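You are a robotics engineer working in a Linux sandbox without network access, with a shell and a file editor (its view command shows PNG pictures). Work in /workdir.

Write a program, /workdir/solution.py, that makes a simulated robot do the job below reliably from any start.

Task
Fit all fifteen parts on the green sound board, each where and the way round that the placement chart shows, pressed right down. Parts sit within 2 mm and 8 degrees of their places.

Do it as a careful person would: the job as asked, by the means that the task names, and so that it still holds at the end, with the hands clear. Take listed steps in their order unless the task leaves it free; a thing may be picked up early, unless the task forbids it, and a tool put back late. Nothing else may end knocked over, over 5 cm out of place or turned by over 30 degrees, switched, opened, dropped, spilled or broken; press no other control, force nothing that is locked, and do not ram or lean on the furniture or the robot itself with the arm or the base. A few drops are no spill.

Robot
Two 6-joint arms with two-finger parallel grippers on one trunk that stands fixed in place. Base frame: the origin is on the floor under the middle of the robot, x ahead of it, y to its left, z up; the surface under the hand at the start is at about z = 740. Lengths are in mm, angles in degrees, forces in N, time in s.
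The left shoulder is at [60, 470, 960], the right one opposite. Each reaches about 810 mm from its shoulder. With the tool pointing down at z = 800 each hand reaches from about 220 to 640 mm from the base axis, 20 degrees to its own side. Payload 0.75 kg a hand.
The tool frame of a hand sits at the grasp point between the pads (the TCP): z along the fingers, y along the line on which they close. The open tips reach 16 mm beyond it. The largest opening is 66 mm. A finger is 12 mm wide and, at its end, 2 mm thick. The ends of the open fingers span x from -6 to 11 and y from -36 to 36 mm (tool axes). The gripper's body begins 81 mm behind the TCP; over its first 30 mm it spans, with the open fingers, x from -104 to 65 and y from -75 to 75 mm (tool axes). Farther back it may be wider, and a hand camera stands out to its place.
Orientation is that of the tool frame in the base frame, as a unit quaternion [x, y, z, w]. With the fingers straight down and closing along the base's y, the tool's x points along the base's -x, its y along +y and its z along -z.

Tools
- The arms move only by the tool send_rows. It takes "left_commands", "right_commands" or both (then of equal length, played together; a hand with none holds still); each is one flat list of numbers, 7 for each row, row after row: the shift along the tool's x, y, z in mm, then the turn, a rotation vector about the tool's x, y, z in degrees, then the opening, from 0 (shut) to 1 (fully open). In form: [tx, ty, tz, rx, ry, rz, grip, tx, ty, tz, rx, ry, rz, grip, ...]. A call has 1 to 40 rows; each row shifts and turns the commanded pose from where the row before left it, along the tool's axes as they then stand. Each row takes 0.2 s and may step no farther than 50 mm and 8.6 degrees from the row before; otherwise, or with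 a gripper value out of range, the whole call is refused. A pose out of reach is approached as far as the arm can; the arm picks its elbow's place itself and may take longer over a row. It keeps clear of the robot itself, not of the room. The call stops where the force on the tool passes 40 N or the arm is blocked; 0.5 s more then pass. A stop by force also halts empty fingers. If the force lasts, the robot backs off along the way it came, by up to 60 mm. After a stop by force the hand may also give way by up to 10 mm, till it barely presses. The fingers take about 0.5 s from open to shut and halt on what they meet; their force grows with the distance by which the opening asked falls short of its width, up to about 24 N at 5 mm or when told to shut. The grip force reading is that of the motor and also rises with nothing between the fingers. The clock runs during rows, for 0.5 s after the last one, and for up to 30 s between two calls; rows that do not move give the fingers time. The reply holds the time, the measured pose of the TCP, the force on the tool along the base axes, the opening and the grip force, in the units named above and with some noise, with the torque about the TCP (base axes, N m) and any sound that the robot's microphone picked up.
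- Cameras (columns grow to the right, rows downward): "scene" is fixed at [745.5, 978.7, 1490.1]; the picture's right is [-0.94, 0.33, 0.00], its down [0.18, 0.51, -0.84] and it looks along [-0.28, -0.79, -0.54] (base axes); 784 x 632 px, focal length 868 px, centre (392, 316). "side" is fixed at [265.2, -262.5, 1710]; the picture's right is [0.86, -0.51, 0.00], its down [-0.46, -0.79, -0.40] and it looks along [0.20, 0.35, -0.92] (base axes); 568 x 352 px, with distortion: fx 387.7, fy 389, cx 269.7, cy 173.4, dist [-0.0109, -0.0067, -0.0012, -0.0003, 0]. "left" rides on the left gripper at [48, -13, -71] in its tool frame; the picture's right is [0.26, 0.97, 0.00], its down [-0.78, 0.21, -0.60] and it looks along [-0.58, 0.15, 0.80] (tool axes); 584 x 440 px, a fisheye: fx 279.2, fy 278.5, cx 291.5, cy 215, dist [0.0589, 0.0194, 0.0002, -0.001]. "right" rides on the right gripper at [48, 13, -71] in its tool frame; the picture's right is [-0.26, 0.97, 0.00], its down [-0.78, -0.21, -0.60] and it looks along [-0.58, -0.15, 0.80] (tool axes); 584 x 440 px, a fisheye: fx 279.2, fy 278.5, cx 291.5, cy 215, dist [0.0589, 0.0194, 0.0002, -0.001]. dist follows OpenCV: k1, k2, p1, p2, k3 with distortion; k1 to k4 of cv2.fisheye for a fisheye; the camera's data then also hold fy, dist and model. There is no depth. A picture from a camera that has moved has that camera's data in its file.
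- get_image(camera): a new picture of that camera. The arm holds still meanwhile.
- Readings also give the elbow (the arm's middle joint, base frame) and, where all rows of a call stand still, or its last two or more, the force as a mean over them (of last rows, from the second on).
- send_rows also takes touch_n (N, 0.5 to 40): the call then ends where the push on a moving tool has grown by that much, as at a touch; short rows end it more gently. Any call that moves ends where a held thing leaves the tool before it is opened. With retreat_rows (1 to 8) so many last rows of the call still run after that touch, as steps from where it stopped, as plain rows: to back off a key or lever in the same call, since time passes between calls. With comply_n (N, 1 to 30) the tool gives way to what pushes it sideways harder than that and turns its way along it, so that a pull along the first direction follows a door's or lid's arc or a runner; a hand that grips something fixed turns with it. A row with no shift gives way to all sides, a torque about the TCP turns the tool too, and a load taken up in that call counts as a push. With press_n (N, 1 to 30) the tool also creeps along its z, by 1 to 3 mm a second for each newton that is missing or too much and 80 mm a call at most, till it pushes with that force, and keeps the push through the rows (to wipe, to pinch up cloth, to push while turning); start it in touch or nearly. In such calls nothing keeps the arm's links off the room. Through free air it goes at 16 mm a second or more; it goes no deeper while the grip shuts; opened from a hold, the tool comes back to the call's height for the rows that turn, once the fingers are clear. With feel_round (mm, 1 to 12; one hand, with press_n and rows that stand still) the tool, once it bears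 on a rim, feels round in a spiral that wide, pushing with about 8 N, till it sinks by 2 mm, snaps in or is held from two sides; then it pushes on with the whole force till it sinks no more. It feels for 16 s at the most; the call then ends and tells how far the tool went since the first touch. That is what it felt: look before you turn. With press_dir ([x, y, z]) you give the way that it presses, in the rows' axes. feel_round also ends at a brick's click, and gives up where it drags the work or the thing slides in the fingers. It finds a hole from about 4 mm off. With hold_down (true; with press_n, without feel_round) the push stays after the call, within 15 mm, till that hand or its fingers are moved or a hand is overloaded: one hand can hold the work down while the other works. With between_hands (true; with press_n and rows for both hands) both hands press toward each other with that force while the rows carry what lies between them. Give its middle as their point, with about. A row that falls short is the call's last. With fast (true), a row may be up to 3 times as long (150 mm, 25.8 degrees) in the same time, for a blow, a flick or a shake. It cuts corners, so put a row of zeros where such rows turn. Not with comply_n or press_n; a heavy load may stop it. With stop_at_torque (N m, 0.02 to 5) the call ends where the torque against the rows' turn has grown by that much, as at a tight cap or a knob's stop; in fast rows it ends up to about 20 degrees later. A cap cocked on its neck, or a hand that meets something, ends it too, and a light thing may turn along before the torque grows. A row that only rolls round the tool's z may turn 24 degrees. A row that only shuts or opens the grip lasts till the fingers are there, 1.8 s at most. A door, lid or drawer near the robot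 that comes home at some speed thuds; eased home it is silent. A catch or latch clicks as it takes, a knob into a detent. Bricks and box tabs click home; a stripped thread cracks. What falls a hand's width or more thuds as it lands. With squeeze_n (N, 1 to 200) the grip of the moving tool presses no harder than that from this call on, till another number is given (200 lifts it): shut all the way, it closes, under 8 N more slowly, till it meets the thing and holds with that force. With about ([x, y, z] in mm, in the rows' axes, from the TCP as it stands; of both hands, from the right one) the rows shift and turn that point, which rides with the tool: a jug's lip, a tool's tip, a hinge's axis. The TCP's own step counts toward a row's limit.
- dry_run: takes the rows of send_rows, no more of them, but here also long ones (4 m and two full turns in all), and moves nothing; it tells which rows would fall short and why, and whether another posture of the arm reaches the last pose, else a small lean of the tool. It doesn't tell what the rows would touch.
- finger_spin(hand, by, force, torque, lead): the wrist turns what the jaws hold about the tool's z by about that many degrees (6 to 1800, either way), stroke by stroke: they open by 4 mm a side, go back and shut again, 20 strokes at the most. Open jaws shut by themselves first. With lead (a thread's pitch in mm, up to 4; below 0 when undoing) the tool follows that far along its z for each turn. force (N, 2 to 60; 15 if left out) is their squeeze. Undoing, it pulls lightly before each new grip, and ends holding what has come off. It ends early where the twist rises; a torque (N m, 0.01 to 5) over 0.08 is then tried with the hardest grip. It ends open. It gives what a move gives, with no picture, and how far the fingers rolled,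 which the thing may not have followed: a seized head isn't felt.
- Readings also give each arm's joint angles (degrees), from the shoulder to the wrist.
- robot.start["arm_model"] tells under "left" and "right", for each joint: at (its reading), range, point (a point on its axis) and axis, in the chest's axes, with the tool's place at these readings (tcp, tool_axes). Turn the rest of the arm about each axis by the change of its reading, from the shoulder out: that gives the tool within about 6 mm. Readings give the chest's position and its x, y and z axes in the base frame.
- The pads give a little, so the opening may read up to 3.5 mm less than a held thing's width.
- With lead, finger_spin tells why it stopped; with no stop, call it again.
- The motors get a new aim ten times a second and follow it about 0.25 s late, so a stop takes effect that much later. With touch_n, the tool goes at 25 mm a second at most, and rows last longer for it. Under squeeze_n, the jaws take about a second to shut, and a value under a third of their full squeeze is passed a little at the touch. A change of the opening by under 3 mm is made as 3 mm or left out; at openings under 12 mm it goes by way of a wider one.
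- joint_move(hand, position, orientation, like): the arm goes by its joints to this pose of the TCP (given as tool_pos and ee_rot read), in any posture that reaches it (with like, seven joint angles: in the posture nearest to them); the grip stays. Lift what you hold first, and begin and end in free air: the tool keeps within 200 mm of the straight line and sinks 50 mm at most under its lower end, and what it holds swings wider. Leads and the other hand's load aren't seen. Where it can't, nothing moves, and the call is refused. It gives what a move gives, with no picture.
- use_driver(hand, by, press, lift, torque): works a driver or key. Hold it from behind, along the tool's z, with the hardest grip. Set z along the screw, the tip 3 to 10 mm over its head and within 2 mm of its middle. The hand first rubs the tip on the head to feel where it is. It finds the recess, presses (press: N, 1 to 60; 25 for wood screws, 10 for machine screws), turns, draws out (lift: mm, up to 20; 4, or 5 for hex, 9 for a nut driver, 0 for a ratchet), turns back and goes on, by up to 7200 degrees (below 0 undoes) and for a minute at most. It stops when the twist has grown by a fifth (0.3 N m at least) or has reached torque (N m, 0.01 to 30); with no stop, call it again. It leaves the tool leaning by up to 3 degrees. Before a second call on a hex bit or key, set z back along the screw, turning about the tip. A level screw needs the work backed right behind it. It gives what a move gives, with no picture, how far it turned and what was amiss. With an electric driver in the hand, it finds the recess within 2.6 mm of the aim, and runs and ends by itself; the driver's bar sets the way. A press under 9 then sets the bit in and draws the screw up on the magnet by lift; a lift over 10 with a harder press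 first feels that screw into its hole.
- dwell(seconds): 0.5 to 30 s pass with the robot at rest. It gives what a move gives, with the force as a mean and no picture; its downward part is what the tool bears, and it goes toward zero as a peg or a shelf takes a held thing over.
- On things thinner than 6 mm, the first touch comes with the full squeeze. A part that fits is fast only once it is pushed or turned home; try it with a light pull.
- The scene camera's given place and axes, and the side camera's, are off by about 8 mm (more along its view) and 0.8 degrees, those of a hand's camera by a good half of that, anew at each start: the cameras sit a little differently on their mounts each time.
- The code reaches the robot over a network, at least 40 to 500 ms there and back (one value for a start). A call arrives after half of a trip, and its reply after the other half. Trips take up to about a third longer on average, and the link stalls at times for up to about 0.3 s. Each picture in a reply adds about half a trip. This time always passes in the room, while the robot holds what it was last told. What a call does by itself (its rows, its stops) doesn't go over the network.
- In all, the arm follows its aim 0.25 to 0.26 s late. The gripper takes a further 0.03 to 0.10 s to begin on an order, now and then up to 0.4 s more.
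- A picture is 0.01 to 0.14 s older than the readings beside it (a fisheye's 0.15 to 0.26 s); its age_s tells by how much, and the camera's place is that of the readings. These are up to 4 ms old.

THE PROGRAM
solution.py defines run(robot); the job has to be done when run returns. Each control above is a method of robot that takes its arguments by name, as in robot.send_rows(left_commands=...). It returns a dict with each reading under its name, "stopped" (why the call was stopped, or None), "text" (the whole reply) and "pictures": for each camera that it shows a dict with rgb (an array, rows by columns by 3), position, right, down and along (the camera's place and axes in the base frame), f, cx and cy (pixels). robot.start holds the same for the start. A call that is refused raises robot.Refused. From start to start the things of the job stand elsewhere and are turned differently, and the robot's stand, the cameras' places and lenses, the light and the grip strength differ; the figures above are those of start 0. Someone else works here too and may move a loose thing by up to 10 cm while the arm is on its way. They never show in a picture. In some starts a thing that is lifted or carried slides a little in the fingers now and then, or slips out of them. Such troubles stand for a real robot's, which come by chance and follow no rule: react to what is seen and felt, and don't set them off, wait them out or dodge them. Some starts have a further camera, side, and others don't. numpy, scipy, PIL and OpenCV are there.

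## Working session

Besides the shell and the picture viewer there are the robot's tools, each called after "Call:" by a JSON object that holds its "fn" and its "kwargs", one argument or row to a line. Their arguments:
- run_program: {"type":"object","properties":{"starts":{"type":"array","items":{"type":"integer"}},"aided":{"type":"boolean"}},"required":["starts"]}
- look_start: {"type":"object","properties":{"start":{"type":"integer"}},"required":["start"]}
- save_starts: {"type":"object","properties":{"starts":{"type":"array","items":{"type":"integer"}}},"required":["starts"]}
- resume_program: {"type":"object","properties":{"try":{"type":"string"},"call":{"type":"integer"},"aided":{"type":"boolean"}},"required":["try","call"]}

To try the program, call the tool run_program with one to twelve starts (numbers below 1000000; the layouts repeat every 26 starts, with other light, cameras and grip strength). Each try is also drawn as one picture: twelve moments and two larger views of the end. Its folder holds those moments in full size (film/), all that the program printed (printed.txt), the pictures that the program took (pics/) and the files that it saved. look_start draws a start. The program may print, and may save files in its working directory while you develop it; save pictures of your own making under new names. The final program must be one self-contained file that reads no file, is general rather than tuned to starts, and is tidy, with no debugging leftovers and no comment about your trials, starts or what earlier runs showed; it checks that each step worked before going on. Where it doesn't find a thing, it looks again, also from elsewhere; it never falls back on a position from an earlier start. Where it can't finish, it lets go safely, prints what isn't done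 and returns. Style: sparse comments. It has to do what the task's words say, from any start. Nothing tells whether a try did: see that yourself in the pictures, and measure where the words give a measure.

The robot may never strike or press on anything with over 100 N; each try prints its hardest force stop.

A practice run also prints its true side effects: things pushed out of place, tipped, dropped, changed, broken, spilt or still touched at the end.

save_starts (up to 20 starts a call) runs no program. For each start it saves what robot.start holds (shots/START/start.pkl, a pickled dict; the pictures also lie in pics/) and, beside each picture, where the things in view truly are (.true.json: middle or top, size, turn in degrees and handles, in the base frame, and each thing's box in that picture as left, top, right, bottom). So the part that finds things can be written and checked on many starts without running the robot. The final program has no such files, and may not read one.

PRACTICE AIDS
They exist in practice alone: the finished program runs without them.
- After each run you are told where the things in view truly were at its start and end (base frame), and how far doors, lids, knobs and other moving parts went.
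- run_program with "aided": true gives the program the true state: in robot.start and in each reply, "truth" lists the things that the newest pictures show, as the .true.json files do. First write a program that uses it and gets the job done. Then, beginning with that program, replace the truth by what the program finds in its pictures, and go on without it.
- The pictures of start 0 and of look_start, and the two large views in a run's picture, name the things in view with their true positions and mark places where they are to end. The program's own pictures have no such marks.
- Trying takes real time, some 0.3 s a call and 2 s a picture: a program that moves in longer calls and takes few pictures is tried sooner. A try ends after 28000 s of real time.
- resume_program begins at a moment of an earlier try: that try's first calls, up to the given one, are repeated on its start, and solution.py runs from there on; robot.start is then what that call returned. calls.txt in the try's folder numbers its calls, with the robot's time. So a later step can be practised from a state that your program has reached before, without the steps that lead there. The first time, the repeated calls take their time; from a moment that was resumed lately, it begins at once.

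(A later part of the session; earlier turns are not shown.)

```bash
cd /workdir && cat src/k_job.py
```

```text
# ---------------------------------------------------------------- the job

# Tall parts and the far row first, so that the hands reach over low ones.
ORDER = ["C1", "T1", "U1", "C2", "U2", "L1", "K1", "C3", "BZ1", "C4", "J2", "J1", "J3", "C5", "VR1"]
AIMS = 1.3 * np.array([0 * X, X, -X, 0 * X, Y, -Y, X + Y, -X - Y, X - Y, Y - X])


class Job(Bench):
    def __init__(self, robot):
        super().__init__(robot)
        self.order, self.moves, self.unseen = list(ORDER), collections.Counter(), None
        self.failed = collections.defaultdict(list)

    def seat_of(self, name):
        kind, x, y = SLOTS[name]
        return Thing(kind, PARTS[kind], self.board @ frame([x, y, 0]))

    def plan(self, name, part, besides=()):
        return Route(self.arms, self.space(part, besides), part, self.seat_of(name).T, self.failed[name]).first_step()

    def regret(self, name):
        """How much harder the part is to fit once its neighbours are there."""
        neighbours = [self.seat_of(other) for other in SLOTS if other != name]
        losses = [0]
        for part in self.loose:
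            now = part.kind == SLOTS[name][0] and self.plan(name, part)
            if now:
                later = self.plan(name, part, neighbours)
                losses.append(min(later.cost - now.cost, 6) if later else 6)
        return max(losses)

    def choose(self):
        for name in self.order:
            if name not in self.seated and self.moves[name] < 9:
                steps = [(self.plan(name, part), part) for part in self.loose if part.kind == SLOTS[name][0]]
                steps = [(step, part) for step, part in steps if step]
                if steps:
                    return name, *min(steps, key=lambda s: s[0].cost)
        return None

    def shot(self, arm, viewer):
        """A picture by the viewer's camera, and the things round it, in the frame of the arm's tool."""
        view, back = viewer.look(), inverse(arm.pose)
        view = view.at(back @ view.T)
        view.slack, view.drift = (.02, view.drift) if viewer is arm else (.3, 1.5 * back[:3, :3])
        return view, [Thing("hand", gripper(arm.width + 1), np.eye(4))] + [t.at(back @ t.T) for t in self.things()]

    def confirm(self, part, step):
        """Look at the part from over its grasp; whether it lies as thought."""
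        arm = step.arm
        view = self.look_from(arm, arm.cal.joints(shifted(part.T @ step.grasp, HOVER * Z)))
        view.slack = .1
        patch = facing(view, part, self.things(part), 7)
        found = slide(part, [patch])
        limit, least = (2.2, .5) if part is self.unseen else (5, -1)
        if norm(found.centre - part.centre) < limit and match(patch, found) > least:
            part.T = found.T
            return True
        self.loose.remove(part)
        self.unknown.append(Thing("unknown", LUMP, frame(part.centre)))
        found = self.inspect(part.centre, [part.kind])
        self.unknown.pop()
        if not found:
            raise Setback(f"the {part.kind} is no longer where it was")
        return False

    def pick(self, part, step):
        """Take the part and lift it; gives the pose of the tool at the grip."""
        arm, goal = step.arm, part.T @ step.grasp
        arm.opening = step.opening
        arm.straight(shifted(goal, 12 * Z))
        if arm.lower(TIP, apply(goal, TIP)) > 2.5:
            raise Setback(f"the fingers did not get down round the {part.kind}")
        arm.grip(0)
        origin = arm.pose
        held, width = squeezed(part.at(inverse(origin) @ part.T), arm.width)
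        if not -5 < arm.width - width < 6 or arm.width < 3:
            arm.grip(step.opening)
            raise Setback(f"the fingers missed the {part.kind}")
        arm.held = held
        arm.straight(shifted(origin, HOVER * Z))
        short = (origin - arm.pose)[2, 3] + HOVER
        if short > 25:
            arm.straight(shifted(arm.pose, -short * Z))
            self.let_go(arm, step.opening)
            raise Setback(f"the {part.kind} is stuck")
        self.loose.remove(part)
        return origin

    def let_go(self, arm, opening):
        arm.held = None
        arm.grip(opening)
        arm.straight(shifted(arm.pose, HOVER * Z))

    def strayed(self, arm):
        """How far the hand's own picture shows the part to have slid in the fingers; and the picture."""
        view, things = self.shot(arm, arm)
        if arm.width < 3:
            raise Setback(f"the {arm.held.kind} slipped out")
        off = sidestep(arm.held, view, things)
        arm.held = arm.held.at(shifted(arm.held.T, off))
        return norm(off), view.at(arm.pose @ view.T)

    def show(self, arm):
        """Measure how the part sits in the fingers with the other hand's camera."""
        other, s = self.other(arm), SIDE[arm.hand]
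        q = arm.cal.joints(frame([350, -40 * s, 900], leaning(90 * s, 70, True)))
        rolls = np.array([-100, 0, 100]) + np.clip(arm.q[5], -60, 60)
        rolls = rolls[np.argsort(abs(rolls - arm.q[5]))[:2]]
        self.travel(arm, np.r_[q[:5], rolls[1]])
        shots = [self.shot(arm, arm)]
        if arm.width < 3:
            raise Setback(f"the {arm.held.kind} slipped out")
        other.opening = WIDEST
        self.travel(other, other.cal.joints(frame([337, 31 * s, 914], leaning(-80 * s, 60, True))), False)
        shots.append(self.shot(arm, other))
        arm.follow([np.r_[q[:5], rolls[0]]], rest=4)
        shots.append(self.shot(arm, other))
        self.travel(other, other.REST, False)
        arm.held = fit_held(squeezed(arm.held, arm.width)[0], shots)

    def set_down(self, arm, goal, opening):
        """Rest the held part at this pose."""
        for last in (False, True):
            self.travel(arm, arm.cal.joints(shifted(goal @ inverse(arm.held.T), HOVER * Z)))
            if self.strayed(arm)[0] < 2.2 or last:
                break
            self.show(arm)
        held, tool = arm.held, goal @ inverse(arm.held.T)
        tool[2, 3] += max(-self.space().room(tool[None], opening, 1)[0] - .8, 0)
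        arm.straight(shifted(tool, 12 * Z))
        if arm.lower(held.centre, apply(tool, held.centre)) > 5:
            raise Setback(f"something is in the way of the {held.kind}")
        self.unseen = held.at(shifted(goal, (apply(arm.pose, held.centre) - held.at(goal).centre) * [1, 1, 0]))
        self.loose.append(self.unseen)
        self.let_go(arm, opening)

    def approach(self, arm, seat):
        """Bring the pins close over their holes; the way round that is used and the opening to let go."""
        seats = np.array([seat.T] + [seat.T @ frame(R=rz(180))] * (seat.kind in EITHER_WAY))
        tools, widths = seats @ inverse(arm.held.T), np.full(len(seats), np.ptp(arm.held.hull[:, 1]))
        costs, openings = self.space().costs([arm], frame(2 * Z) @ tools, widths, True, 1.2)
        k = costs[0].argmin()
        if np.isinf(costs[0, k]):
            raise Setback(f"the {seat.kind} cannot be fitted as it is held")
        self.travel(arm, arm.cal.joints(shifted(tools[k], HOVER * Z)))
        arm.straight(shifted(tools[k], (PIN + 9) * Z), rest=4)
        return seat.at(seats[k]), openings[k]

    def insert(self, arm, name):
        """Push the held part into its holes till it snaps in."""
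        aims, tries = list(AIMS), 0
        for _ in range(16):
            if not tries:
                self.show(arm)
            seat, opening = self.approach(arm, self.seat_of(name))
            off, view = self.strayed(arm)
            if off < (.9 if tries else 2):
                truly = self.board @ self.atlas.correct(view.at(inverse(self.board) @ view.T)).T
                if self.try_holes(arm, apply(view.T @ inverse(truly), seat.T[:3, 3]) + aims.pop(0)):
                    self.seated[name] = seat
                    self.let_go(arm, opening)
                    return arm.snapped or self.press(name)
                tries = (tries + 1) % 3
            else:
                tries = 0
            arm.straight(shifted(arm.pose, 36 * Z))
            if not aims:
                break
        raise Setback(f"the pins of {name} did not find their holes")

    def try_holes(self, arm, place):
        """Set the pins on the place and push as long as they may be sinking; whether they went in."""
        def blank(force, depths):
            sunk = depths[-1] - depths[0]
            return force >= 9 and depths[-1] < .2 and sunk < .4 or force >= 17 and sunk < 2
        pins = apply(arm.held.T, -PIN * Z)
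        if arm.lower(pins, place + .5 * Z) > 3:
            return False
        return arm.push(pins, place, (1.5, 3.5, 6, 9, 11, 13, 15, 17, 19, 21), blank) > 3.5 or arm.snapped

    def press(self, name):
        """Press on the top of a part with the shut fingers."""
        seat = self.seated[name]
        top = apply(seat.T, Z * seat.shape.high[2])
        poses = np.array([frame(top + 2 * Z - R @ TIP, R) for R in STANCES])
        costs = self.space(seat).costs(self.arms, poses, np.zeros(len(poses)), True)[0] + 2 * poses[:, 2, 2]
        a, k = np.unravel_index(costs.argmin(), costs.shape)
        if np.isinf(costs[a, k]):
            raise Setback(f"{name} cannot be pressed down")
        arm = self.arms[a]
        arm.opening = 0
        self.travel(arm, arm.cal.joints(shifted(poses[k], HOVER * Z)))
        arm.straight(shifted(poses[k], 14 * Z))
        arm.lower(TIP, top + 2 * Z)
        arm.push(TIP, top, (3, 7, 11, 15, 19, 23, 27))
        arm.straight(shifted(poses[k], HOVER * Z))

    def standing(self, name, views):
        """How high the part stands over its place; None when it is not there."""
        seat = self.seated[name]
        views, holes = nearest(views, seat.centre, 12)[:3], apply(inverse(self.board) @ seat.T, pin_places(seat.kind))
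        bare = [match_marks(view.at(inverse(self.board) @ view.T), holes, [hole_pattern(.15)] * 2, .15, .8, .7)[0]
                for view in views]
        if sum(map(len, bare)) >= 3:
            return None
        patches = [facing(view, seat, self.things(seat), 8) for view in views]
        part = climb(lambda x: seat.moved([0, 0, abs(x[0]), 0, 0, 0]), patches, [3], 3)
        rise = align(patches, lambda x: part.moved([0, 0, x[0], 0, 0, 0]), [2], [.4])[0]
        return part.T[2, 3] + rise - BOARD_TOP

    def check_board(self):
        """Press down the parts that stand proud and forget those that are gone; whether all was well."""
        views, middle, well = [], self.board[:3, 3], True
        for _ in range(4):
            view = self.look_at(middle, 170, lambda sights: novelty(sights, views, middle) if views
                                else -5 * abs(sights[:, 2] + .7))
            views.append(view.at(self.board @ self.atlas.correct(view.at(inverse(self.board) @ view.T)).T))
            views[-1].slack = .2
        for name in list(self.seated):
            height = self.standing(name, views)
            if height is None:
                del self.seated[name]
            elif height > 1.3:
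                self.press(name)
            well &= height is not None and height <= 1.3
        return well

    def carry_out(self, name, step, part):
        arm = step.arm
        self.moves[name] += 1
        if not self.confirm(part, step):
            return
        self.failed[name].append(part.T @ step.grasp)
        origin = self.pick(part, step)
        try:
            if step.last:
                self.insert(arm, name)
            else:
                self.set_down(arm, step.goal, step.release)
            self.failed[name].clear()
        except Setback as setback:
            if not arm.held or arm.width < 3:
                raise
            print(f"{setback}: putting it back")
            self.rise(arm)
            self.travel(arm, arm.cal.joints(shifted(origin, HOVER * Z)))
            arm.straight(shifted(origin, 12 * Z))
            arm.lower(TIP, apply(origin, TIP))
            self.let_go(arm, step.opening)
            self.loose.append(part)
            self.unseen = part

    def rise(self, arm):
        lack = 35 - self.space().over(body_points(arm, arm.q), 3).min()
        if lack > 0:
            arm.straight(shifted(arm.pose, min(lack, HOVER) * Z))

    def recover(self):
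        """Empty the hands and take them off the things."""
        for arm in self.arms:
            try:
                if arm.held and arm.width >= 3:
                    height = self.space().over(body_points(arm, arm.q), 1).min()
                    arm.straight(shifted(arm.pose, -max(height - 2, 0) * Z))
                    arm.grip(arm.width + 8)
                arm.held = None
                self.rise(arm)
            except Setback as setback:
                print(setback)
                arm.held = None

    def work(self):
        self.find_board()
        while self.missing() and self.surveys < 2:
            self.survey()
        self.order.sort(key=lambda name: -int(self.regret(name) / .8))
        stale, idle, checks = False, 0, 0
        for _ in range(150):
            try:
                if stale:
                    self.survey()
                choice, stale = self.choose(), False
                if choice:
                    self.carry_out(*choice)
                    idle = 0
                elif len(self.seated) < len(SLOTS) and idle < 2:
                    stale, idle = True, idle + 1
                elif checks == 3 or self.check_board():
                    return
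                else:
                    checks += 1
            except Setback as setback:
                print(setback)
                self.recover()
                stale = True


def run(robot):
    job = Job(robot)
    try:
        job.work()
    except (Setback, robot.Refused) as trouble:
        print(trouble)
    job.recover()
    for arm in job.arms:
        try:
            arm.opening = WIDEST
            job.travel(arm, arm.REST, False)
        except Setback as setback:
            print(setback)
    left = [f"{name} ({kind})" for name, (kind, _, _) in SLOTS.items() if name not in job.seated]
    print("Not fitted: " + ", ".join(left) if left else "All fifteen parts are fitted.")
```

```bash
cd /workdir && cat src/j_look.py
```

```text
# ---------------------------------------------------------------- looking and moving among the things

STANCES = np.array([leaning(a, lean, up) for a in range(0, 360, 15) for lean in range(0, 71, 10) for up in (0, 1)])


def body_points(arm, q):
    """Points on the gripper, the forearm and what is held."""
    T, joints, _ = chain(arm.hand, q + arm.cal.zeros)
    points = (Space.POINTS + arm.opening * Space.SPREAD)[::3]
    points = np.vstack([points, arm.held.hull[::4]]) if arm.held else points
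    forearm = np.linspace(joints[2], joints[3], 8)[:, None] + 30 * SLABS
    return apply(arm.cal.base, np.vstack([apply(T, points), *forearm]))


def steepness(sights):
    return -np.arccos(-sights[:, 2]) * 1.5


def novelty(sights, views, target):
    """How much each line of sight adds to those of the views."""
    earlier = np.array([(target - v.T[:3, 3]) / norm(target - v.T[:3, 3]) for v in views])
    apart = np.arccos(np.clip(sights @ earlier.T, -1, 1)).min(1)
    return 2 * np.minimum(apart, .95) - 4 * np.maximum(sights[:, 2] + .6, 0)


class Bench:
    """The arms, and what is known of the things on the table."""

    def __init__(self, robot):
        self.arms = [Arm(robot, hand) for hand in SIDE]
        self.fixtures, self.loose, self.unknown, self.seated = [], [], [], {}
        self.clutter, self.surveys = relief([]) + 60, 0
        self.board = self.atlas = None
        self.fixed_views = [View(d) for name, d in robot.start["pictures"].items() if name not in SIDE]

    def things(self, without=None):
        return [t for t in self.fixtures + self.loose + list(self.seated.values()) if t is not without]

    def space(self, without=None, besides=()):
        return Space(np.maximum(self.clutter, relief(self.things(without) + self.unknown + list(besides))))

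    def other(self, arm):
        return self.arms[arm is self.arms[0]]

    def missing(self):
        wanted = collections.Counter(kind for name, (kind, _, _) in SLOTS.items() if name not in self.seated)
        return wanted - collections.Counter(part.kind for part in self.loose)

    def travel(self, arm, q, alone=True):
        """Go to these joint angles, with the shoulder raised on the way as far as the things and the other arm ask."""
        other = self.other(arm)
        if alone and not other.parked:
            self.travel(other, other.REST, False)
        if leeway(q) < -2:
            raise Setback(f"out of the {arm.hand} arm's reach")
        space, others, ways = self.space(), cKDTree(body_points(other, other.q)), []
        for lift in (0, 4, 8, 14, 22, 32, 45):
            path = [arm.q - lift * np.eye(6)[1], q - lift * np.eye(6)[1], q][2 * (lift == 0):]
            samples = np.vstack([np.linspace(a, b, int(abs(b - a).max() / 4) + 2) for a, b in zip([arm.q] + path, path)])
            points = np.array([body_points(arm, k) for k in samples])
            room = np.minimum(space.over(points, 8), others.query(points, distance_upper_bound=99)[0] - 15).min(1)
            gone, left = (norm(points - points[i], axis=-1).max(1) for i in (0, -1))
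            lack = (np.minimum(np.minimum(room[0] + .2 * gone, room[-1] + .2 * left) - 4, 40) - room).max()
            ways.append((lack, path, room.min() > min(room[0], room[-1], 10) - 6))
            if lack <= 0:
                break
        _, path, safe = min(ways, key=lambda way: way[0])
        if not safe:
            raise Setback(f"no clear way for the {arm.hand} arm")
        arm.follow(path, 36 if arm.held else 48, 4)

    def vantages(self, arm, target, distances):
        """Joint angles from which the hand's camera sees the target, with the lines of sight and the distances."""
        mount = arm.cal.mount
        sights = np.tile(STANCES @ mount[:3, :3] @ [0, -.25, .968], (len(distances), 1))
        distances = np.repeat(distances, len(STANCES))
        poses = np.tile([frame(target - R @ mount[:3, 3], R) for R in STANCES], (len(distances) // len(STANCES), 1, 1))
        poses[:, :3, 3] -= sights * distances[:, None]
        q = arm.cal.joints(poses)
        good = (arm.cal.leeway(q) > 5) & (q[:, 2] > 35) & (q[:, 4] + arm.cal.zeros[4] > 15) & (sights[:, 2] < -.4)
        good[good] = self.space().room(poses[good], WIDEST, 14) > 16
        return q[good], sights[good], distances[good]

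    def look_from(self, arm, q):
        arm.opening = WIDEST
        self.travel(arm, q)
        return arm.look()

    def look_at(self, target, distance, merit):
        """A picture of the target from about that distance, along a line of sight of high merit."""
        options = []
        for arm in self.arms:
            q, sights, far = self.vantages(arm, target, distance * np.array([1, 1.2, 1.5, 2]))
            if len(q):
                ways, back = np.unique(sights.round(1), axis=0, return_inverse=True)
                value = merit(ways / norm(ways, axis=1, keepdims=True))[back.ravel()] - 1.5 * np.log(far)
                value -= abs(q - arm.q).max(1) / 350 + .4 * arm.parked
                options.append((value.max(), arm, q[value.argmax()]))
        if not options:
            raise Setback("a place could not be looked at")
        return self.look_from(*max(options, key=lambda option: option[0])[1:])

    def calibrate(self, arm, board, first):
        """Fit the arm's errors to sightings of the board from varied postures; the board's frame and the sightings."""
        q, sights, far = self.vantages(arm, board[:3, 3], np.arange(140, 340, 20))
        q = q[np.argsort(far / -sights[:, 2])]
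        chosen, views = [], []
        for group in (q[abs(q[:, 5]) < 90], q[abs(q[:, 5]) >= 90]):
            near = group[:max(len(group) // 3, 12)]
            picks = list(near[:1])
            while 0 < len(picks) < 4:
                picks.append(near[np.min([norm((near - p) * [2, 1, 1, 1, 2, 1], axis=1) for p in picks], 0).argmax()])
            chosen += sorted(picks, key=lambda p: p[5])
        for number, q in enumerate(chosen + list(q[1:25:4])):
            if number >= len(chosen) and len(arm.cal.sightings) >= 7:
                break
            view = self.look_from(arm, q)
            found = find_holes(view.at(inverse(board) @ view.T))
            if found:
                if first and not views:
                    board = frame(np.r_[(view.T @ inverse(found[0].T))[:2, 3], BOARD_TOP], board[:3, :3])
                views.append(found[0])
                arm.cal.sightings.append((arm.q, found[0].T))
                arm.cal.fit(board)
        return board, views

    def find_board(self):
        for arm in self.arms:
            self.travel(arm, arm.REST, False)
        views = self.fixed_views
        for _ in range(3):
            board = max(map(spot_board, views), key=lambda guess: guess[0])[1]
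            if board is not None:
                self.clutter = relief([]) + 60 + 200 * (grid(*AREA, 1)[..., 0] > board[0, 3] + 125).astype(np.float32)
                seen = []
                for arm in sorted(self.arms, key=lambda arm: norm(shoulder(arm.hand) - board[:3, 3])):
                    arm.cal = Calibration(arm.hand)
                    board, sightings = self.calibrate(arm, board, not seen)
                    seen += sightings
                if min(len(arm.cal.sightings) for arm in self.arms) >= 4:
                    self.board, self.atlas = board, Atlas(seen)
                    self.fixtures = [Thing("holder", HOLDER, board)]
                    return
            views = [self.look_at(np.array([500, y, TABLE]), 350, steepness) for y in (-250, 0, 250)]
        raise Setback("the sound board was not found")

    def inspect(self, place, kinds):
        """Look at the place from close by and several sides; the part that lies there, or None."""
        levels, beside_edge = footing(place, relief(self.fixtures))
        target, things = np.r_[place[:2], np.mean(levels) + 8], self.things()
        views = [self.look_at(target, 125, steepness)]
        for _ in range(2):
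            views.append(self.look_at(target, 125, lambda sights: novelty(sights, views, target)))
        fits = rough_fits(place, levels, beside_edge, views, things, kinds)
        if fits[0][0] <= 0:
            return None
        candidates = [thing for score, thing in fits[:5] if score > .7 * fits[0][0]]
        while True:
            part, _, lead, rival = recognise(candidates, beside_edge, views, things)
            if lead > 600 or len(views) == 5 or part.kind == rival.kind and part.kind in ROUND & EITHER_WAY:
                break
            candidates = [part, rival]
            views.append(self.look_at(part.centre, 125, lambda sights: 2 * telling(part, rival, sights)
                                      + .5 * novelty(sights, views, target)))
        patches = [facing(view, part, things, 5) for view in views]
        part = slide(levelled(part, levels), patches)
        matches = [match(patch, part) for patch in patches]
        if max(matches) > 1.5 and matches[-1] > -1:
            self.loose.append(part)
            return part
        return None

    def survey(self):
        """Look over the table, keep the parts that still lie where they did, and search for the others."""
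        rng = np.random.default_rng(self.surveys)
        way = np.r_[rng.normal(size=2) * .4 * (self.surveys > 0), -1]
        targets = [(-170, -320), (110, -320), (110, -110), (-170, -110), (-170, 110), (110, 110), (110, 320), (-170, 320)]
        views = [self.look_at(np.r_[self.board[:2, 3] + target + rng.normal(size=2) * 25 * (self.surveys > 0), TABLE],
                              280, lambda sights: 3 * sights @ way / norm(way)) for target in targets]
        self.surveys += 1
        self.fixtures[1:] = find_pads(views)
        self.loose = [part for part in self.loose if sum(match(facing(view, part, self.things(part)), part)
                                                         for view in nearest(views, part.centre, 15)[:2]) > 1]
        self.clutter, spots = odd_places(views, self.things())
        self.unknown = [Thing("unknown", LUMP, frame(place)) for mass, place in spots if mass > .45]
        empty = []
        for mass, place in spots:
            if not self.missing() or len(empty) == 6:
                break
            if (any(norm((place - t.centre)[:2]) < 16 for t in self.loose + list(self.seated.values()))
                    or any(norm(place - other) < 28 for other in empty)):
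                continue
            near = nearest(views, place, 20)[:3]
            if not near or mass < .5 and rough_fits(place, *footing(place, relief(self.fixtures)), near, self.things(),
                                                    self.missing())[0][0] < 50:
                continue
            try:
                if not self.inspect(place, {SLOTS[name][0] for name in SLOTS if name not in self.seated}):
                    empty.append(place)
            except Setback as setback:
                print(setback)
        self.unknown = [t for t in self.unknown if all(norm((t.centre - p.centre)[:2]) > 22 for p in self.loose)]
```

```bash
cd /workdir && cat src/g_bench.py
```

```text
# ---------------------------------------------------------------- what lies on the table

AREA = (220, 800, -680, 560)


def clear_pixels(view, mount, width):
    """Where a hand camera sees past its own fingers."""
    pixels = np.indices(view.free.shape)[::-1, ::4, ::4].transpose(1, 2, 0) + 1.5
    hidden = gripper(width).cast(np.eye(4), mount[:3, 3], view.at(mount).rays(pixels))[1] >= 0
    hidden |= norm(pixels - view.c, axis=-1) > 1.17 * view.f[0]
    hidden = cv2.dilate(hidden.astype(np.uint8), np.ones((3, 3)))
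    return view.free & (1 - cv2.resize(hidden, view.free.shape[::-1], interpolation=cv2.INTER_NEAREST))


def cells(points):
    """Indices into a map of the area with one cell a millimetre."""
    i = np.clip(points[..., 0] - AREA[0] + .5, 0, AREA[1] - AREA[0])
    j = np.clip(points[..., 1] - AREA[2] + .5, 0, AREA[3] - AREA[2])
    return i.astype(int), j.astype(int)


def relief(things):
    """Map of the heights of the things' tops."""
    heights = np.full((AREA[1] - AREA[0] + 1, AREA[3] - AREA[2] + 1), TABLE, np.float32)
    for thing in things:
        corners = apply(thing.T, thing.shape.corners)
        low, high = np.floor(corners.min(0)), np.ceil(corners.max(0))
        points, eye = grid(low[0], high[0], low[1], high[1], 1, TABLE), thing.centre + 3000 * Z
        depth = thing.shape.cast(thing.T, eye, points - eye)[0]
        heights[cells(points)] = np.maximum(heights[cells(points)], eye[2] - depth * (eye[2] - TABLE))
    return heights


def find_pads(views):
    points, votes = grid(*AREA, 3, TABLE + 12), 0
    for view in views:
        r, g, b = (view.sample(points) * view.gains).transpose(2, 0, 1)
        pale = (np.minimum(g, b) > 115) & (r > .75 * g)
        votes = votes + (2. * pale - 1) * view.sample(points, view.free) * 300 / norm(points - view.T[:3, 3], axis=-1)
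    offsets, scores = grid(-117, 117, -117, 117, 3), []
    for yaw in range(-90, 90, 3):
        outside = (abs(offsets @ rz(yaw))[..., :2] - PAD.high[:2]).max(-1)
        inner, rim = outside < 0, (outside >= 0) & (outside < 12)
        scores.append(cv2.filter2D(np.tanh(votes), -1, inner / inner.sum() - rim / rim.sum()))
    scores, pads = np.array(scores), []
    while len(pads) < 2 and scores.max() > 1.2:
        k, i, j = np.unravel_index(scores.argmax(), scores.shape)
        pad = Thing("pad", PAD, frame(points[i, j] - 12 * Z, rz(3 * k - 90)))
        scores[:, norm(points - points[i, j], axis=-1) < 95] = 0
        patches = [facing(v, pad, [], 8) for v in nearest(views, pad.centre, 60)[:4]]
        pads.append(slide(pad, patches, 1.2))
    return pads


def nearest(views, point, radius):
    """The views that show the place, the best first."""
    rated = [(norm(v.T[:3, 3] - point) / (v.sees(point, radius) + .01) ** 2, v) for v in views]
    return [v for rate, v in sorted(rated, key=lambda r: r[0]) if rate < 900]


def slide(thing, patches, step=.4):
    """The thing shifted and turned on the level till it fits the pictures."""
    def vary(x):
        return thing.moved([x[0], x[1], 0, 0, 0, x[2]])
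    return vary(align(patches, vary, [4, 4, 8], [step, step, 2], 8))


def strangeness(views, points, things):
    """Positive where the pictures agree that something unknown is at the points; and how well they see there."""
    total, weights = 0, 1e-6
    for view in views:
        patch = Patch(view, points, things)
        weight = patch.valid * (250 / norm(patch.rays, axis=-1)) ** 2
        total, weights = total + weight * np.clip(1.5 - patch.known, -6, 2.5), weights + weight
    return total / weights, weights


def odd_places(views, things):
    """Guessed heights of the big unknown things, and the small unknown spots with their strength, strongest first."""
    points = grid(*AREA, 2)
    points[..., 2] = relief(things)[::2, ::2] + 6
    odd, weights = strangeness(views, points, things)
    mask = ((odd > 0) | (weights < .2)).astype(np.uint8)
    big = cv2.morphologyEx(cv2.morphologyEx(mask, cv2.MORPH_CLOSE, disc(2)), cv2.MORPH_OPEN, disc(9))
    _, labels, stats, _ = cv2.connectedComponentsWithStats(big)
    big[stats[labels, cv2.CC_STAT_AREA] < 700] = 0
    clutter = TABLE + big * np.minimum(20 + 4.4 * cv2.distanceTransform(big, cv2.DIST_L2, 5), 220)
    mass = blur((mask & (1 - cv2.dilate(big, disc(2)))).astype(np.float32), 3) * np.minimum(weights, 1)
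    spots = []
    while mass.max() > .12 and len(spots) < 40:
        spots.append((mass.max(), points[np.unravel_index(mass.argmax(), mass.shape)]))
        mass[norm((points - spots[-1][1])[..., :2], axis=-1) < 20] = 0
    return clutter.repeat(2, 0).repeat(2, 1)[:-1, :-1], spots


@functools.cache
def lying(kind, roll):
    """A part's axes on its side, with the face up that a hand leaning toward that azimuth is on."""
    shape = PARTS[kind]
    return max((ry(90 + tilt) @ rz(-roll) for tilt in range(-18, 19)),
               key=lambda R: ((shape.hull - Z * shape.high[2] / 2) @ R[2]).min())


def resting(kind, R, place):
    """The part with these axes, its body over the place and its lowest point at the place's height."""
    shape = PARTS[kind]
    p = place - R[:, 2] * shape.high[2] / 2
    return Thing(kind, shape, frame([p[0], p[1], place[2] - (shape.hull @ R[2]).min()], R))


def footing(place, heights):
    """The levels on which a part may rest at the place, and whether it may lean on an edge."""
    near, around = (heights[cells(grid(-r, r, -r, r, 4) + place)] for r in (4, 20))
    levels = [level for level in (TABLE, TABLE + PAD.high[2], BOARD_TOP) if (abs(near - level) < 1).any()]
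    return levels or [BOARD_TOP], np.ptp(around) > 5


def rough_fits(place, levels, beside_edge, views, things, kinds):
    """The best fit near the place for each way that each kind can rest, the best first."""
    step, reach = 1.5, 7
    points = grid(-33, 33, -33, 33, step) + np.r_[place[:2], np.mean(levels) + 8]
    patches, inner = [Patch(view, points, things) for view in views], len(points) - 2 * reach
    windows = [np.lib.stride_tricks.sliding_window_view(p.evidence, (inner, inner), (1, 2))
               .reshape(len(COLOURS), -1, inner * inner) for p in patches]
    fits = []
    for kind, level in itertools.product(kinds, levels):
        rolls = range(0, 180 if kind in EITHER_WAY else 360, 45 if kind in ROUND else 90)
        rests = [(lying(kind, roll), 0) for roll in (rolls[:1] if kind in ROUND & EITHER_WAY else rolls)]
        if beside_edge and level == levels[0]:
            rests += [(ry(24) @ R, 0) for R, _ in rests]
        for R, sunk in rests + [(rx(180), 0), (np.eye(3), PIN if level > TABLE + 5 else 0)]:
            tries = [resting(kind, rz(yaw) @ R, np.r_[place[:2], level - sunk]) for yaw in range(0, 360, 18)]
            frames, total = np.array([t.T for t in tries]), 0
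            for patch, window in zip(patches, windows):
                depth, facet = PARTS[kind].cast(frames, patch.eye, patch.rays[reach:-reach, reach:-reach])
                colours = np.where(patch.eye[2] + depth * patch.rays[0, 0, 2] > level - 1, facet // 8, -1)
                for c in set(PARTS[kind].colours):
                    total = total + (colours == c).reshape(len(tries), -1).astype(np.float32) @ window[c].T
            k, i, j = np.unravel_index(total.argmax(), (len(tries), 2 * reach + 1, 2 * reach + 1))
            fits.append((total.max(), tries[k].moved([(i - reach) * step, (j - reach) * step, 0, 0, 0, 0])))
    return sorted(fits, key=lambda fit: -fit[0])


def refined(thing, views, things, rounds=7):
    patches = [facing(view, thing, things, 5) for view in views]
    return thing.moved(align(patches, thing.moved, [2, 2, 2, 5, 5, 5], [.4, .4, .4, 2, 2, 2], rounds))


def same_pose(a, b):
    turns = [np.eye(3), rz(180)] if a.kind in EITHER_WAY else [np.eye(3)]
    return a.kind == b.kind and min(norm(turn_of(a.T[:3, :3].T @ b.T[:3, :3] @ R)) for R in turns) < 35


def look_alikes(thing):
    turns = list(Rotation.create_group("O").as_matrix())
    if thing.kind in ROUND:
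        turns = [R @ rz(roll) for R in (np.eye(3), rx(180)) for roll in range(0, 360, 12)]
    return [thing.turned(R) for R in turns]


def settle(thing, patches, beside_edge):
    """The thing slid, turned and rolled as its support allows till its colours fit."""
    across = np.cross(Z, thing.T[:3, 2]) * beside_edge

    def vary(x):
        return thing.turned(rz(x[4] * (thing.kind in ROUND))).moved([*x[:3], *(x[3] * Z + x[5] * across)])
    return climb(vary, patches, [1.5, 1.5, .3 + beside_edge, 8, 20, 6])


def recognise(candidates, beside_edge, views, things):
    """The part that explains the pictures best, its score, and its lead over the next best, which is also given."""
    around = Thing("", Shape(rod("mat", 17, 17)), frame(candidates[0].centre))
    coarse, fine = ([facing(view, around, things, 2, size) for view in views] for size in (2.6, .9))
    climbed = [settle(thing, coarse, beside_edge) for thing in candidates]
    scores = np.array([rate(coarse, [thing])[0] for thing in climbed])
    rated, seen = [], []
    for k in np.argsort(-scores)[:3]:
        if scores[k] >= scores.max() - .15 * abs(scores.max()) and not any(same_pose(climbed[k], t) for t in seen):
            seen.append(refined(climbed[k], views, things))
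            alike = [t for t in look_alikes(seen[-1]) if t.hull[:, 2].min() > TABLE - 4] + seen[-1:]
            alike = [alike[i] for i in np.argsort(-rate(coarse, alike))[:12]]
            rated += zip(rate(fine, alike), alike)
    for _ in range(2):
        score, best = max(rated, key=lambda r: r[0])
        rival_score, rival = max([r for r in rated if not same_pose(r[1], best)] + [(0, best)], key=lambda r: r[0])
        for thing in (best, rival):
            if not any(thing is t for t in seen):
                seen.append(refined(thing, views, things, 4))
                rated = [r for r in rated if r[1] is not thing] + [(rate(fine, seen[-1:])[0], seen[-1])]
    return best, score, score - rival_score, rival


def levelled(part, levels):
    """The part put square on its support, where it nearly is so."""
    roll = heading(-part.T[2, :3])
    roll = round(roll) if part.kind in ROUND else 90 * round(roll / 90)
    up = max((lying(part.kind, roll % 360)[2], Z, -Z), key=lambda up: up @ part.T[2, :3])
    tilt = np.degrees(np.cross(part.T[:3, :3] @ up, Z))
    square = part.moved(np.r_[0, 0, 0, tilt])
    drop = min((square.hull[:, 2].min() - level + sunk for level in levels for sunk in (0, PIN * (up[2] > .99))), key=abs)
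    return square.moved([0, 0, -drop, 0, 0, 0]) if norm(tilt) < 7 and abs(drop) < 2.5 else part


def telling(a, b, sights):
    """For each line of sight, how differently the two things look along it."""
    counts = []
    for sight in sights:
        eye, across = a.centre - 150 * sight, np.linalg.svd(sight[None])[2][1:]
        rays = 150 * sight + grid(-18, 18, -18, 18, 1.2)[..., :2] @ across
        one, other = (t.shape.cast(t.T, eye, rays)[1] // 8 for t in (a, b))
        counts.append((one != other).sum())
    return np.array(counts) / (max(counts) + 1)


# ---------------------------------------------------------------- a part in the hand, in the tool's frame

def squeezed(held, width):
    """The part once the fingers have squared and centred it; they may have passed its pins by."""
    closing = held.T[1, :3]
    normal = np.round(closing / abs(closing).max() * .5001)
    if held.kind in ROUND and not normal[2]:
        normal = np.r_[closing[:2], 0] / norm(closing[:2])
    held = held.moved(np.r_[0, 0, 0, np.degrees(np.cross(held.T[:3, :3] @ normal, Y))])
    across = min(held.hull[:, 1], held.hull[held.shape.hull[:, 2] > -1, 1], key=lambda y: abs(np.ptp(y) - width - 1))
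    return held.moved([0, -(across.max() + across.min()) / 2, 0, 0, 0, 0]), np.ptp(across)


def slipped(held, x):
    return held.turned(rz(x[3] * (held.kind in ROUND))).moved([x[0], x[4], x[1], x[5], x[2], x[6]])


def align_held(held, shots):
    """The part lined up with the shots, and patches of them that are put right."""
    patches = [facing(view, held, things, 5) for view, things in shots]
    x = align(patches, lambda x: slipped(held, x), [2, 2, 5, 10, .25, .7, .7], [.4, .4, 2, 4, .4, 2, 2], 8)
    held = slipped(held, x)
    return held, [facing(view.at(shifted(view.T, -p.shift)), held, things, 5) for (view, things), p in zip(shots, patches)]


def fit_held(held, shots):
    """The part as these views, each with the things round it, show it in the fingers."""
    coarse = [facing(view, held, things, 12, 1.6) for view, things in shots]
    found = climb(lambda x: slipped(held, np.r_[x, 0, 0, 0]), coarse, [2.5, 2.5, 10, 8], 7)
    apart = norm(gap(found.T, held.T) / [1, 1, 1, 4, 4, 4]) > 2
    fits = [align_held(start, shots) for start in [held, found][:1 + apart]]
    scores = np.array([rate(patches, [fit])[0] for fit, patches in fits])
    held, patches = fits[int(scores[-1] > scores[0] + .06 * abs(scores[0]))]
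    alike = [t for t in look_alikes(held) if abs(np.ptp(t.hull[:, 1]) - np.ptp(held.hull[:, 1])) < 2.5]
    bonus = [250 * same_pose(t, held) + 60 * np.allclose(t.T, held.T) for t in alike]
    best = alike[(rate(patches, alike) + bonus).argmax()]
    return held if np.allclose(best.T, held.T) else align_held(best, shots)[0]


def sidestep(held, view, things):
    """How far the hand's own camera shows the part to have slid, across its line of sight."""
    way = np.cross(Y, held.centre - view.T[:3, 3])
    ways = np.array([way / norm(way), Y])
    coarse = [facing(view, held, things, 10, 1.6)]
    found = climb(lambda x: held.at(shifted(held.T, x * ways[0])), coarse, [3], 4)
    if norm(found.centre - held.centre) < 2 or np.diff(rate(coarse, [held, found])) < .1 * abs(rate(coarse, [held])):
        found = held
    x = align([facing(view, found, things, 5)], lambda x: found.at(shifted(found.T, x @ ways)), [1.5, .15], [.3, .3], 8)
    return found.centre - held.centre + x @ ways
```

```bash
cd /workdir && cat src/f_sight.py src/d_colours.py src/e_shapes.py
```

```text
# ---------------------------------------------------------------- fitting shapes to pictures

class Thing:
    def __init__(self, kind, shape, T):
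        self.kind, self.shape, self.T = kind, shape, T

    @property
    def centre(self):
        return apply(self.T, self.shape.middle)

    @property
    def hull(self):
        return apply(self.T, self.shape.hull)

    def at(self, T):
        return Thing(self.kind, self.shape, T)

    def turned(self, R):
        """Turned in its own axes about the middle of its body."""
        middle = frame([0, 0, self.shape.high[2] / 2])
        return self.at(self.T @ middle @ frame(R=R) @ inverse(middle))

    def moved(self, x):
        """Shifted by x[:3] and turned about its centre by x[3:]."""
        return self.at(nudged(frame(self.centre), x) @ frame(-self.centre) @ self.T)


def likelihood(logs, usual, bright, hue):
    """Log likelihood of a colour, given log(rgb + 12)."""
    usual = np.array(usual, np.float32)
    d, along = logs - np.log(usual + 12), usual / (usual + 12)
    lit = d @ (along / (norm(along) + 1e-6))
    off = (lit / (1.73 * bright)) ** 2 + (np.einsum("...i,...i", d, d) - lit ** 2) / hue ** 2
    return -3.5 * np.log1p(off / 4) - float(np.log(bright * hue * hue))


class Patch:
    """Part of a picture, resampled at the given points, with what is known to lie along each ray."""

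    def __init__(self, view, points, things):
        self.eye, self.rays = view.T[:3, 3], points - view.T[:3, 3]
        self.rgb = view.sample(points) * view.gains
        self.valid, self.ridges = view.sample(points, view.free) > 0, view.sample(points, view.ridges)
        i, j = np.array(points.shape[:2]) // 2
        uv = view.project(points[i:i + 2, j:j + 2])
        self.area = abs(np.linalg.det([uv[1, 0] - uv[0, 0], uv[0, 1] - uv[0, 0]]))
        self.strides, self.view = np.array([points[i + 1, j], points[i, j + 1]]) - points[i, j], view
        self.depth = np.full(points.shape[:2], np.inf)
        self.behind = np.zeros(self.depth.shape, np.int16)
        sight = self.rays[i, j] / norm(self.rays[i, j])
        cone = np.arccos(np.clip((self.rays[::4, ::4] @ sight / norm(self.rays[::4, ::4], axis=-1)).min(), -1, 1))
        for thing in things:
            to = thing.centre - self.eye
            if np.arccos(to @ sight / norm(to) * .9999) > cone + .05 + 1.6 * thing.shape.radius / norm(to):
                continue
            depth, facet = thing.shape.cast(thing.T, self.eye, self.rays)
            self.behind = np.where(depth < self.depth, facet // 8, self.behind)
            self.depth = np.minimum(depth, self.depth)

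    def render(self, thing):
        depth, facet = thing.shape.cast(thing.T, self.eye, self.rays)
        return np.where(depth < self.depth + .01, facet, -1)

    def known(self):
        """How well what is known to be there explains each cell."""
        logs, best = np.log(self.rgb + 12), np.full(self.depth.shape, -99, np.float32)
        for index in np.unique(self.behind):
            name, own = list(COLOURS)[index], self.behind == index
            looks = [COLOURS[c] for c in (name, *MARKINGS.get(name, ()))]
            if name in MARKINGS and (own & self.valid).sum() > 400:
                looks.append((np.median(self.rgb[own & self.valid], 0), .2, .055))
            near = cv2.dilate(own.astype(np.uint8), np.ones((3, 3))) > 0
            best[near] = np.max([best[near]] + [likelihood(logs[near], *look) for look in looks], 0)
        return best

    def evidence(self):
        """For each colour, how much better it explains each cell than what is known to be there."""
        logs = np.log(self.rgb + 12)
        fits = {name: likelihood(logs, *look) for name, look in COLOURS.items()}
        gain = np.array([np.maximum(fits[name], fits[SHEEN.get(name, name)] - .7) for name in COLOURS]) - self.known
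        gain -= np.maximum(gain.max(0) - 6, 0)
        gain = np.maximum(gain, -5)
        metal, pad = map(list(COLOURS).index, ("metal", "pad"))
        gain[metal] = np.clip(36 * self.ridges - 12, -6, 16) * (self.behind != pad)
        return (gain * self.valid * self.area).astype(np.float32)

    def scores(self, shape, frames):
        depth, facet = shape.cast(frames, self.eye, self.rays)
        return (np.take_along_axis(self.evidence, facet // 8, 0) * (depth < self.depth + .01)).sum((1, 2))

    def palette(self, facets):
        """Paint for a rendering: each facet's colour as the picture shows it nearby."""
        pixel = self.area ** -.5
        paints = {}
        for f in np.unique(facets):
            pure = (blur((facets == f).astype(np.float32), pixel) ** 4 * self.valid)[..., None]
            total = blur(np.concatenate([self.rgb * pure, pure], -1), 2.5 * pixel) + 1e-4 * np.dstack(
                [self.rgb, np.ones_like(pure)])
            paints[f] = total[..., :3] / total[..., 3:]

        def paint(facets):
            image = self.rgb.copy()
            for f, colour in paints.items():
                np.copyto(image, colour, where=(facets == f)[..., None])
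            return blur(image, pixel)
        return paint


def facing(view, thing, things, margin=4, coarse=.7):
    """The patch across the line of sight that holds the thing."""
    eye, centre = view.T[:3, 3], thing.centre
    sight = centre - eye
    a = np.cross(sight, [.31, .52, .8])
    axes = np.array([a / norm(a), np.cross(sight, a) / norm(sight) / norm(a)])
    corners = apply(thing.T, thing.shape.corners) - eye
    flat = corners @ axes.T * (sight @ sight / (corners @ sight))[:, None]
    low, high = flat.min(0) - margin, flat.max(0) + margin
    step = max(coarse * norm(sight) / view.f[0], (high - low).max() / 170)
    return Patch(view, centre + grid(low[0], high[0], low[1], high[1], step)[..., :2] @ axes, things)


def rate(patches, things):
    return sum(patch.scores(things[0].shape, np.array([t.T for t in things])) for patch in patches)


def match(patch, thing):
    """The evidence for each pixel of the thing: about 4 where it is there, below 0 where it is not."""
    return rate([patch], [thing])[0] / (((patch.render(thing) >= 0) & patch.valid).sum() * patch.area + 20)


def climb(vary, patches, spread, rounds=8):
    """The thing vary(x) whose colours show best, by a random search that narrows."""
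    rng, mean, spread = np.random.default_rng(0), np.zeros(len(spread)), np.array(spread, float)
    for _ in range(rounds):
        tries = mean + np.vstack([0 * mean, rng.normal(size=(29, len(mean)))]) * spread
        best = tries[np.argsort(-rate(patches, [vary(x) for x in tries]))[:6]]
        spread, mean = .6 * spread + .4 * np.sqrt(((best - mean) ** 2).mean(0)), best.mean(0)
    return vary(mean)


def align(patches, vary, spread, steps, rounds=6):
    """The x for which the thing vary(x) lines up with the pictures' edges.

    Each picture may shift by its own slack and by a drift that all share; each patch keeps its shift.
    """
    n, slopes = len(steps), {}
    drift = np.vstack([np.zeros((n, 3))] + [np.linalg.pinv(p.strides).T @ p.view.drift for p in patches])
    spread = np.r_[spread, [p.view.slack / norm(stride) for p in patches for stride in p.strides]]
    prior = np.linalg.inv(np.diag(spread ** 2) + drift @ drift.T)
    x, steps = np.zeros(len(spread)), np.r_[steps, np.ones(2 * len(patches))]
    for turn_number in range(rounds):
        H, g = prior.copy(), -prior @ x
        for k, patch in enumerate(patches):
            own = np.r_[:n, n + 2 * k, n + 2 * k + 1]

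            def render(dx):
                thing = vary(x[:n] + dx)
                return patch.render(thing.at(shifted(thing.T, x[own[n:]] @ patch.strides)))
            facets, pixel = render(0), patch.area ** -.5
            paint = patch.palette(facets)
            drawn = paint(facets)
            if turn_number % 2 == 0:
                slopes[k] = [(render(d), render(-d)) for d in np.diag(steps[:n])]
            edges = np.array(np.gradient(drawn, axis=(0, 1)))
            J = np.concatenate([[(paint(a) - paint(b)) / (2 * s) for (a, b), s in zip(slopes[k], steps)], -edges])
            miss = blur(patch.rgb, .6 * pixel) - drawn
            contrast = blur((edges * edges).sum((0, 3)), pixel) * pixel ** 2
            weight = patch.valid * patch.area / (30 + contrast + .3 * blur((miss * miss).sum(-1), pixel))
            weighed = (J * weight[..., None]).reshape(n + 2, -1) * .25
            H[np.ix_(own, own)] += weighed @ J.reshape(n + 2, -1).T
            g[own] += weighed @ miss.ravel()
        step = np.clip(1.3 * np.linalg.solve(H, g), -3 * steps, 3 * steps)
        x = x + step
        if abs(step / steps).max() < .08:
            break
    for patch, shift in zip(patches, x[n:].reshape(-1, 2)):
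        patch.shift = shift @ patch.strides
    return x[:n]


# ---------------------------------------------------------------- colours

MAT = np.array([36, 90, 79.0])
# Usual red, green and blue beside a mat of the above colour; spread of brightness and of hue.
COLOURS = {
    "mat": ((35, 87, 77), .24, .06), "black": ((30, 31, 29), .42, .06), "holder": ((52, 55, 54), .38, .06),
    "metal": ((112, 124, 118), .4, .07), "white": ((170, 172, 165), .3, .045), "grey": ((56, 82, 73), .48, .17),
    "sky": ((36, 82, 132), .4, .12), "navy": ((21, 37, 74), .3, .12), "green": ((47, 108, 60), .42, .08),
    "yellow": ((145, 123, 30), .42, .12), "copper": ((102, 52, 18), .45, .14), "brown": ((47, 31, 24), .35, .08),
    "red": ((100, 38, 34), .32, .09), "pad": ((200, 165, 168), .3, .06), "board": ((56, 118, 72), .3, .1),
    "brass": ((130, 105, 45), .45, .18), "hand": ((60, 61, 59), .7, .05),
}
MARKINGS = {"mat": (), "holder": (), "pad": ("white",), "board": ("metal", "white"), "brass": ("metal",)}
SHEEN = {"grey": "metal", "black": "holder"}


# ---------------------------------------------------------------- shapes

SLABS = np.array([X, Y, Z, -X, -Y, -Z])


def box(colour, x, y, z):
    """A span is a half width or a pair of ends."""
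    low, high = np.array([(-s, s) if np.isscalar(s) else s for s in (x, y, z)], float).T
    return dict(colour=colour, normals=SLABS, offsets=np.r_[high, -low], low=low, high=high, wall=None)


def rod(colour, radius, span, at=(0, 0, 0), axis=2, y_most=np.inf):
    spans = [span if i == axis else (at[i] - radius, at[i] + radius) for i in range(3)]
    spans[1] = (spans[1][0], min(spans[1][1], y_most))
    return dict(box(colour, *spans), wall=(np.array(at, float), np.arange(3) != axis, radius))


def outline(piece):
    corners = np.array(list(itertools.product(*zip(piece["low"], piece["high"]))))
    if not piece["wall"]:
        return corners
    at, across, radius = piece["wall"]
    rim = np.repeat(corners[[0, -1]], 24, 0)
    angles = np.radians(np.arange(48) * 15)
    rim[:, across] = at[across] + radius * np.c_[np.cos(angles), np.sin(angles)]
    return np.minimum(rim, piece["high"])


class Shape:
    """A union of convex pieces."""

    def __init__(self, *pieces):
        self.pieces = pieces
        self.colours = np.array([list(COLOURS).index(p["colour"]) for p in pieces])
        self.low, self.high = np.min([p["low"] for p in pieces], 0), np.max([p["high"] for p in pieces], 0)
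        self.middle, self.radius = (self.low + self.high) / 2, norm(self.high - self.low) / 2
        self.corners = np.array(list(itertools.product(*zip(self.low, self.high))))
        self.hull = np.vstack([outline(piece) for piece in pieces])

    def cast(self, T, eye, rays):
        """For each frame and ray: how far along it the shape is met, and the facet (colour * 8 + face, or -1)."""
        shape, T = T.shape[:-2] + rays.shape[:-1], T.reshape(-1, 4, 4)
        back, rays = T[:, :3, :3].swapaxes(1, 2).astype(np.float32), rays.reshape(-1, 3).T.astype(np.float32)
        eyes, ways, lengths = np.einsum("nij,nj->ni", back, eye - T[:, :3, 3]), back @ rays, (rays * rays).sum(0)
        d = np.hstack(ways)
        depth, facet = np.full(d.shape[1], np.inf, np.float32), np.full(d.shape[1], -1, np.int16)
        for colour, piece in zip(self.colours, self.pieces):
            to, size = (piece["low"] + piece["high"]) / 2 - eyes, (piece["high"] - piece["low"]) / 2
            beyond = ((to * to).sum(1, keepdims=True) - size @ size).astype(np.float32)
            near = np.flatnonzero((to[:, None].astype(np.float32) @ ways)[:, 0] ** 2 > lengths * beyond)
            r, owner = d[:, near], near // len(lengths) if len(T) > 1 else [0]
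            slope = piece["normals"].astype(np.float32) @ r + np.float32(1e-9)
            t = (piece["offsets"] - eyes @ piece["normals"].T).astype(np.float32).T[:, owner] / slope
            enter, leave = np.where(slope < 0, t, -np.inf), np.where(slope > 0, t, np.inf).min(0)
            if piece["wall"]:
                at, across, radius = piece["wall"]
                e, r = (eyes - at).T[across][:, owner], r[across].astype(float)
                a, b = (r * r).sum(0) + 1e-12, (e * r).sum(0)
                root = np.sqrt(np.maximum(b * b - a * ((e * e).sum(0) - radius ** 2), 0))
                enter, leave = np.vstack([enter, (-b - root) / a]), np.minimum(leave, (root - b) / a)
            first = enter.max(0)
            hit = (first < leave) & (first > 0) & (first < depth[near])
            depth[near[hit]], facet[near[hit]] = first[hit], colour * 8 + enter[:, hit].argmax(0)
        return depth.reshape(shape), facet.reshape(shape)


def part_shape(kind, *pieces):
    return Shape(*pieces, *[rod("metal", .72, (-PIN, 0), at) for at in pin_places(kind)])


def capacitor(kind, colour, r, h):
    return part_shape(kind, rod(colour, r, (0, h)), rod("white", r + .05, (.4, h - .4), y_most=-.785 * r),
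                      rod("grey", r * .755, (h, h + .05)), box("white", r * .4, (-.9 * r, -.5 * r), (h, h + .1)))


def finger(side, width):
    """One tapered finger in the tool frame."""
    normals = np.array([[1, 0, .3], [-1, 0, .42], [0, side, .45], [0, -side, -.07], Z, -Z])
    through = np.array([[7.5, 0, 16], [-3.5, 0, 16], [0, side * (width / 2 + 1.5), 16],
                        [0, side * width / 2, 16], [0, 0, 16], [0, 0, -42]])
    normals /= norm(normals, axis=1, keepdims=True)
    y = sorted([side * width / 2, side * (width / 2 + 28)])
    tip = dict(box("hand", 30, y, (-42, 16)), normals=normals, offsets=(normals * through).sum(1))
    return [tip, box("hand", (-31, 29), sorted([side * (width / 2 + 5), side * (width / 2 + 28)]), (-76, -38))]


def gripper(width):
    return Shape(*finger(1, width), *finger(-1, width), box("hand", 21, 77, (-102, -74)),
                 box("hand", (-41, 31), 22, (-200, -84)), box("hand", (-116, -40), 24, (-143, -94)))


PARTS = {
    "buzzer": part_shape("buzzer", rod("black", 8.5, (0, 12.3)), rod("white", 4.6, (12.3, 12.35))),
    "jack": part_shape("jack", box("black", 7.8, 5.4, (0, 12.9)), rod("metal", 4.5, (-8.5, -7.8), (0, 0, 6.9), 0),
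                       rod("black", 3, (-8.55, -7.8), (0, 0, 6.9), 0)),
    "relay": part_shape("relay", box("sky", 7.7, 9.45, (0, 16))),
    "terminal": part_shape("terminal", box("green", 6, 7.95, (0, 15.8)),
                           *[rod("grey", 2.8, (15.8, 16.1), (0, y, 0)) for y in (-4, 4)],
                           *[box("black", (-6.05, -6), (y - 2.4, y + 2.4), (3, 8)) for y in (-4, 4)]),
    "film cap": part_shape("film cap", box("yellow", 4.25, 9.5, (0, 16))),
    "choke": part_shape("choke", rod("holder", 7.5, (0, 3)), rod("copper", 6.7, (3, 14)), rod("holder", 7.5, (14, 17))),
    "volume": part_shape("volume", box("grey", 6.5, 7.45, (0, 8.8)), rod("white", 5.8, (8.8, 21.8))),
    "transformer": part_shape("transformer", box("grey", 4.1, 11, (0, 19.9)), box("yellow", 8.4, 6.1, (-.05, 15.6))),
    "small cap": capacitor("small cap", "brown", 6.5, 20.8),
    "large cap": capacitor("large cap", "navy", 9, 29.7),
    "voice module": part_shape("voice module", box("black", 3.45, 11.9, (0, 7)), box("red", (-.2, 2.1), 12.9, (7, 26.9)),
                               box("white", (-3.2, -.2), 7.9, (10.5, 22.9))),
    "amplifier": part_shape("amplifier", box("black", (-2.8, 6.9), 12.2, (0, 27.8)), box("black", (-7, -2.8), 8, (0, 12))),
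}
ROUND = {"small cap", "large cap", "choke", "buzzer"}
EITHER_WAY = {"relay", "film cap", "transformer", "volume", "choke", "buzzer"}
PAD = Shape(box("pad", 90, 50, (0, 12)))
HOLDER = Shape(box("holder", 76, 104, (-14, -.1)), box("board", 62, 90, (-1, 0)),
               *[box("brass", (x - 4, x + 4), y, (0, 3)) for x in (-24, 18) for y in ((-103, -87), (87, 103))])
LUMP = Shape(rod("black", 13, (-6, 14)))
```

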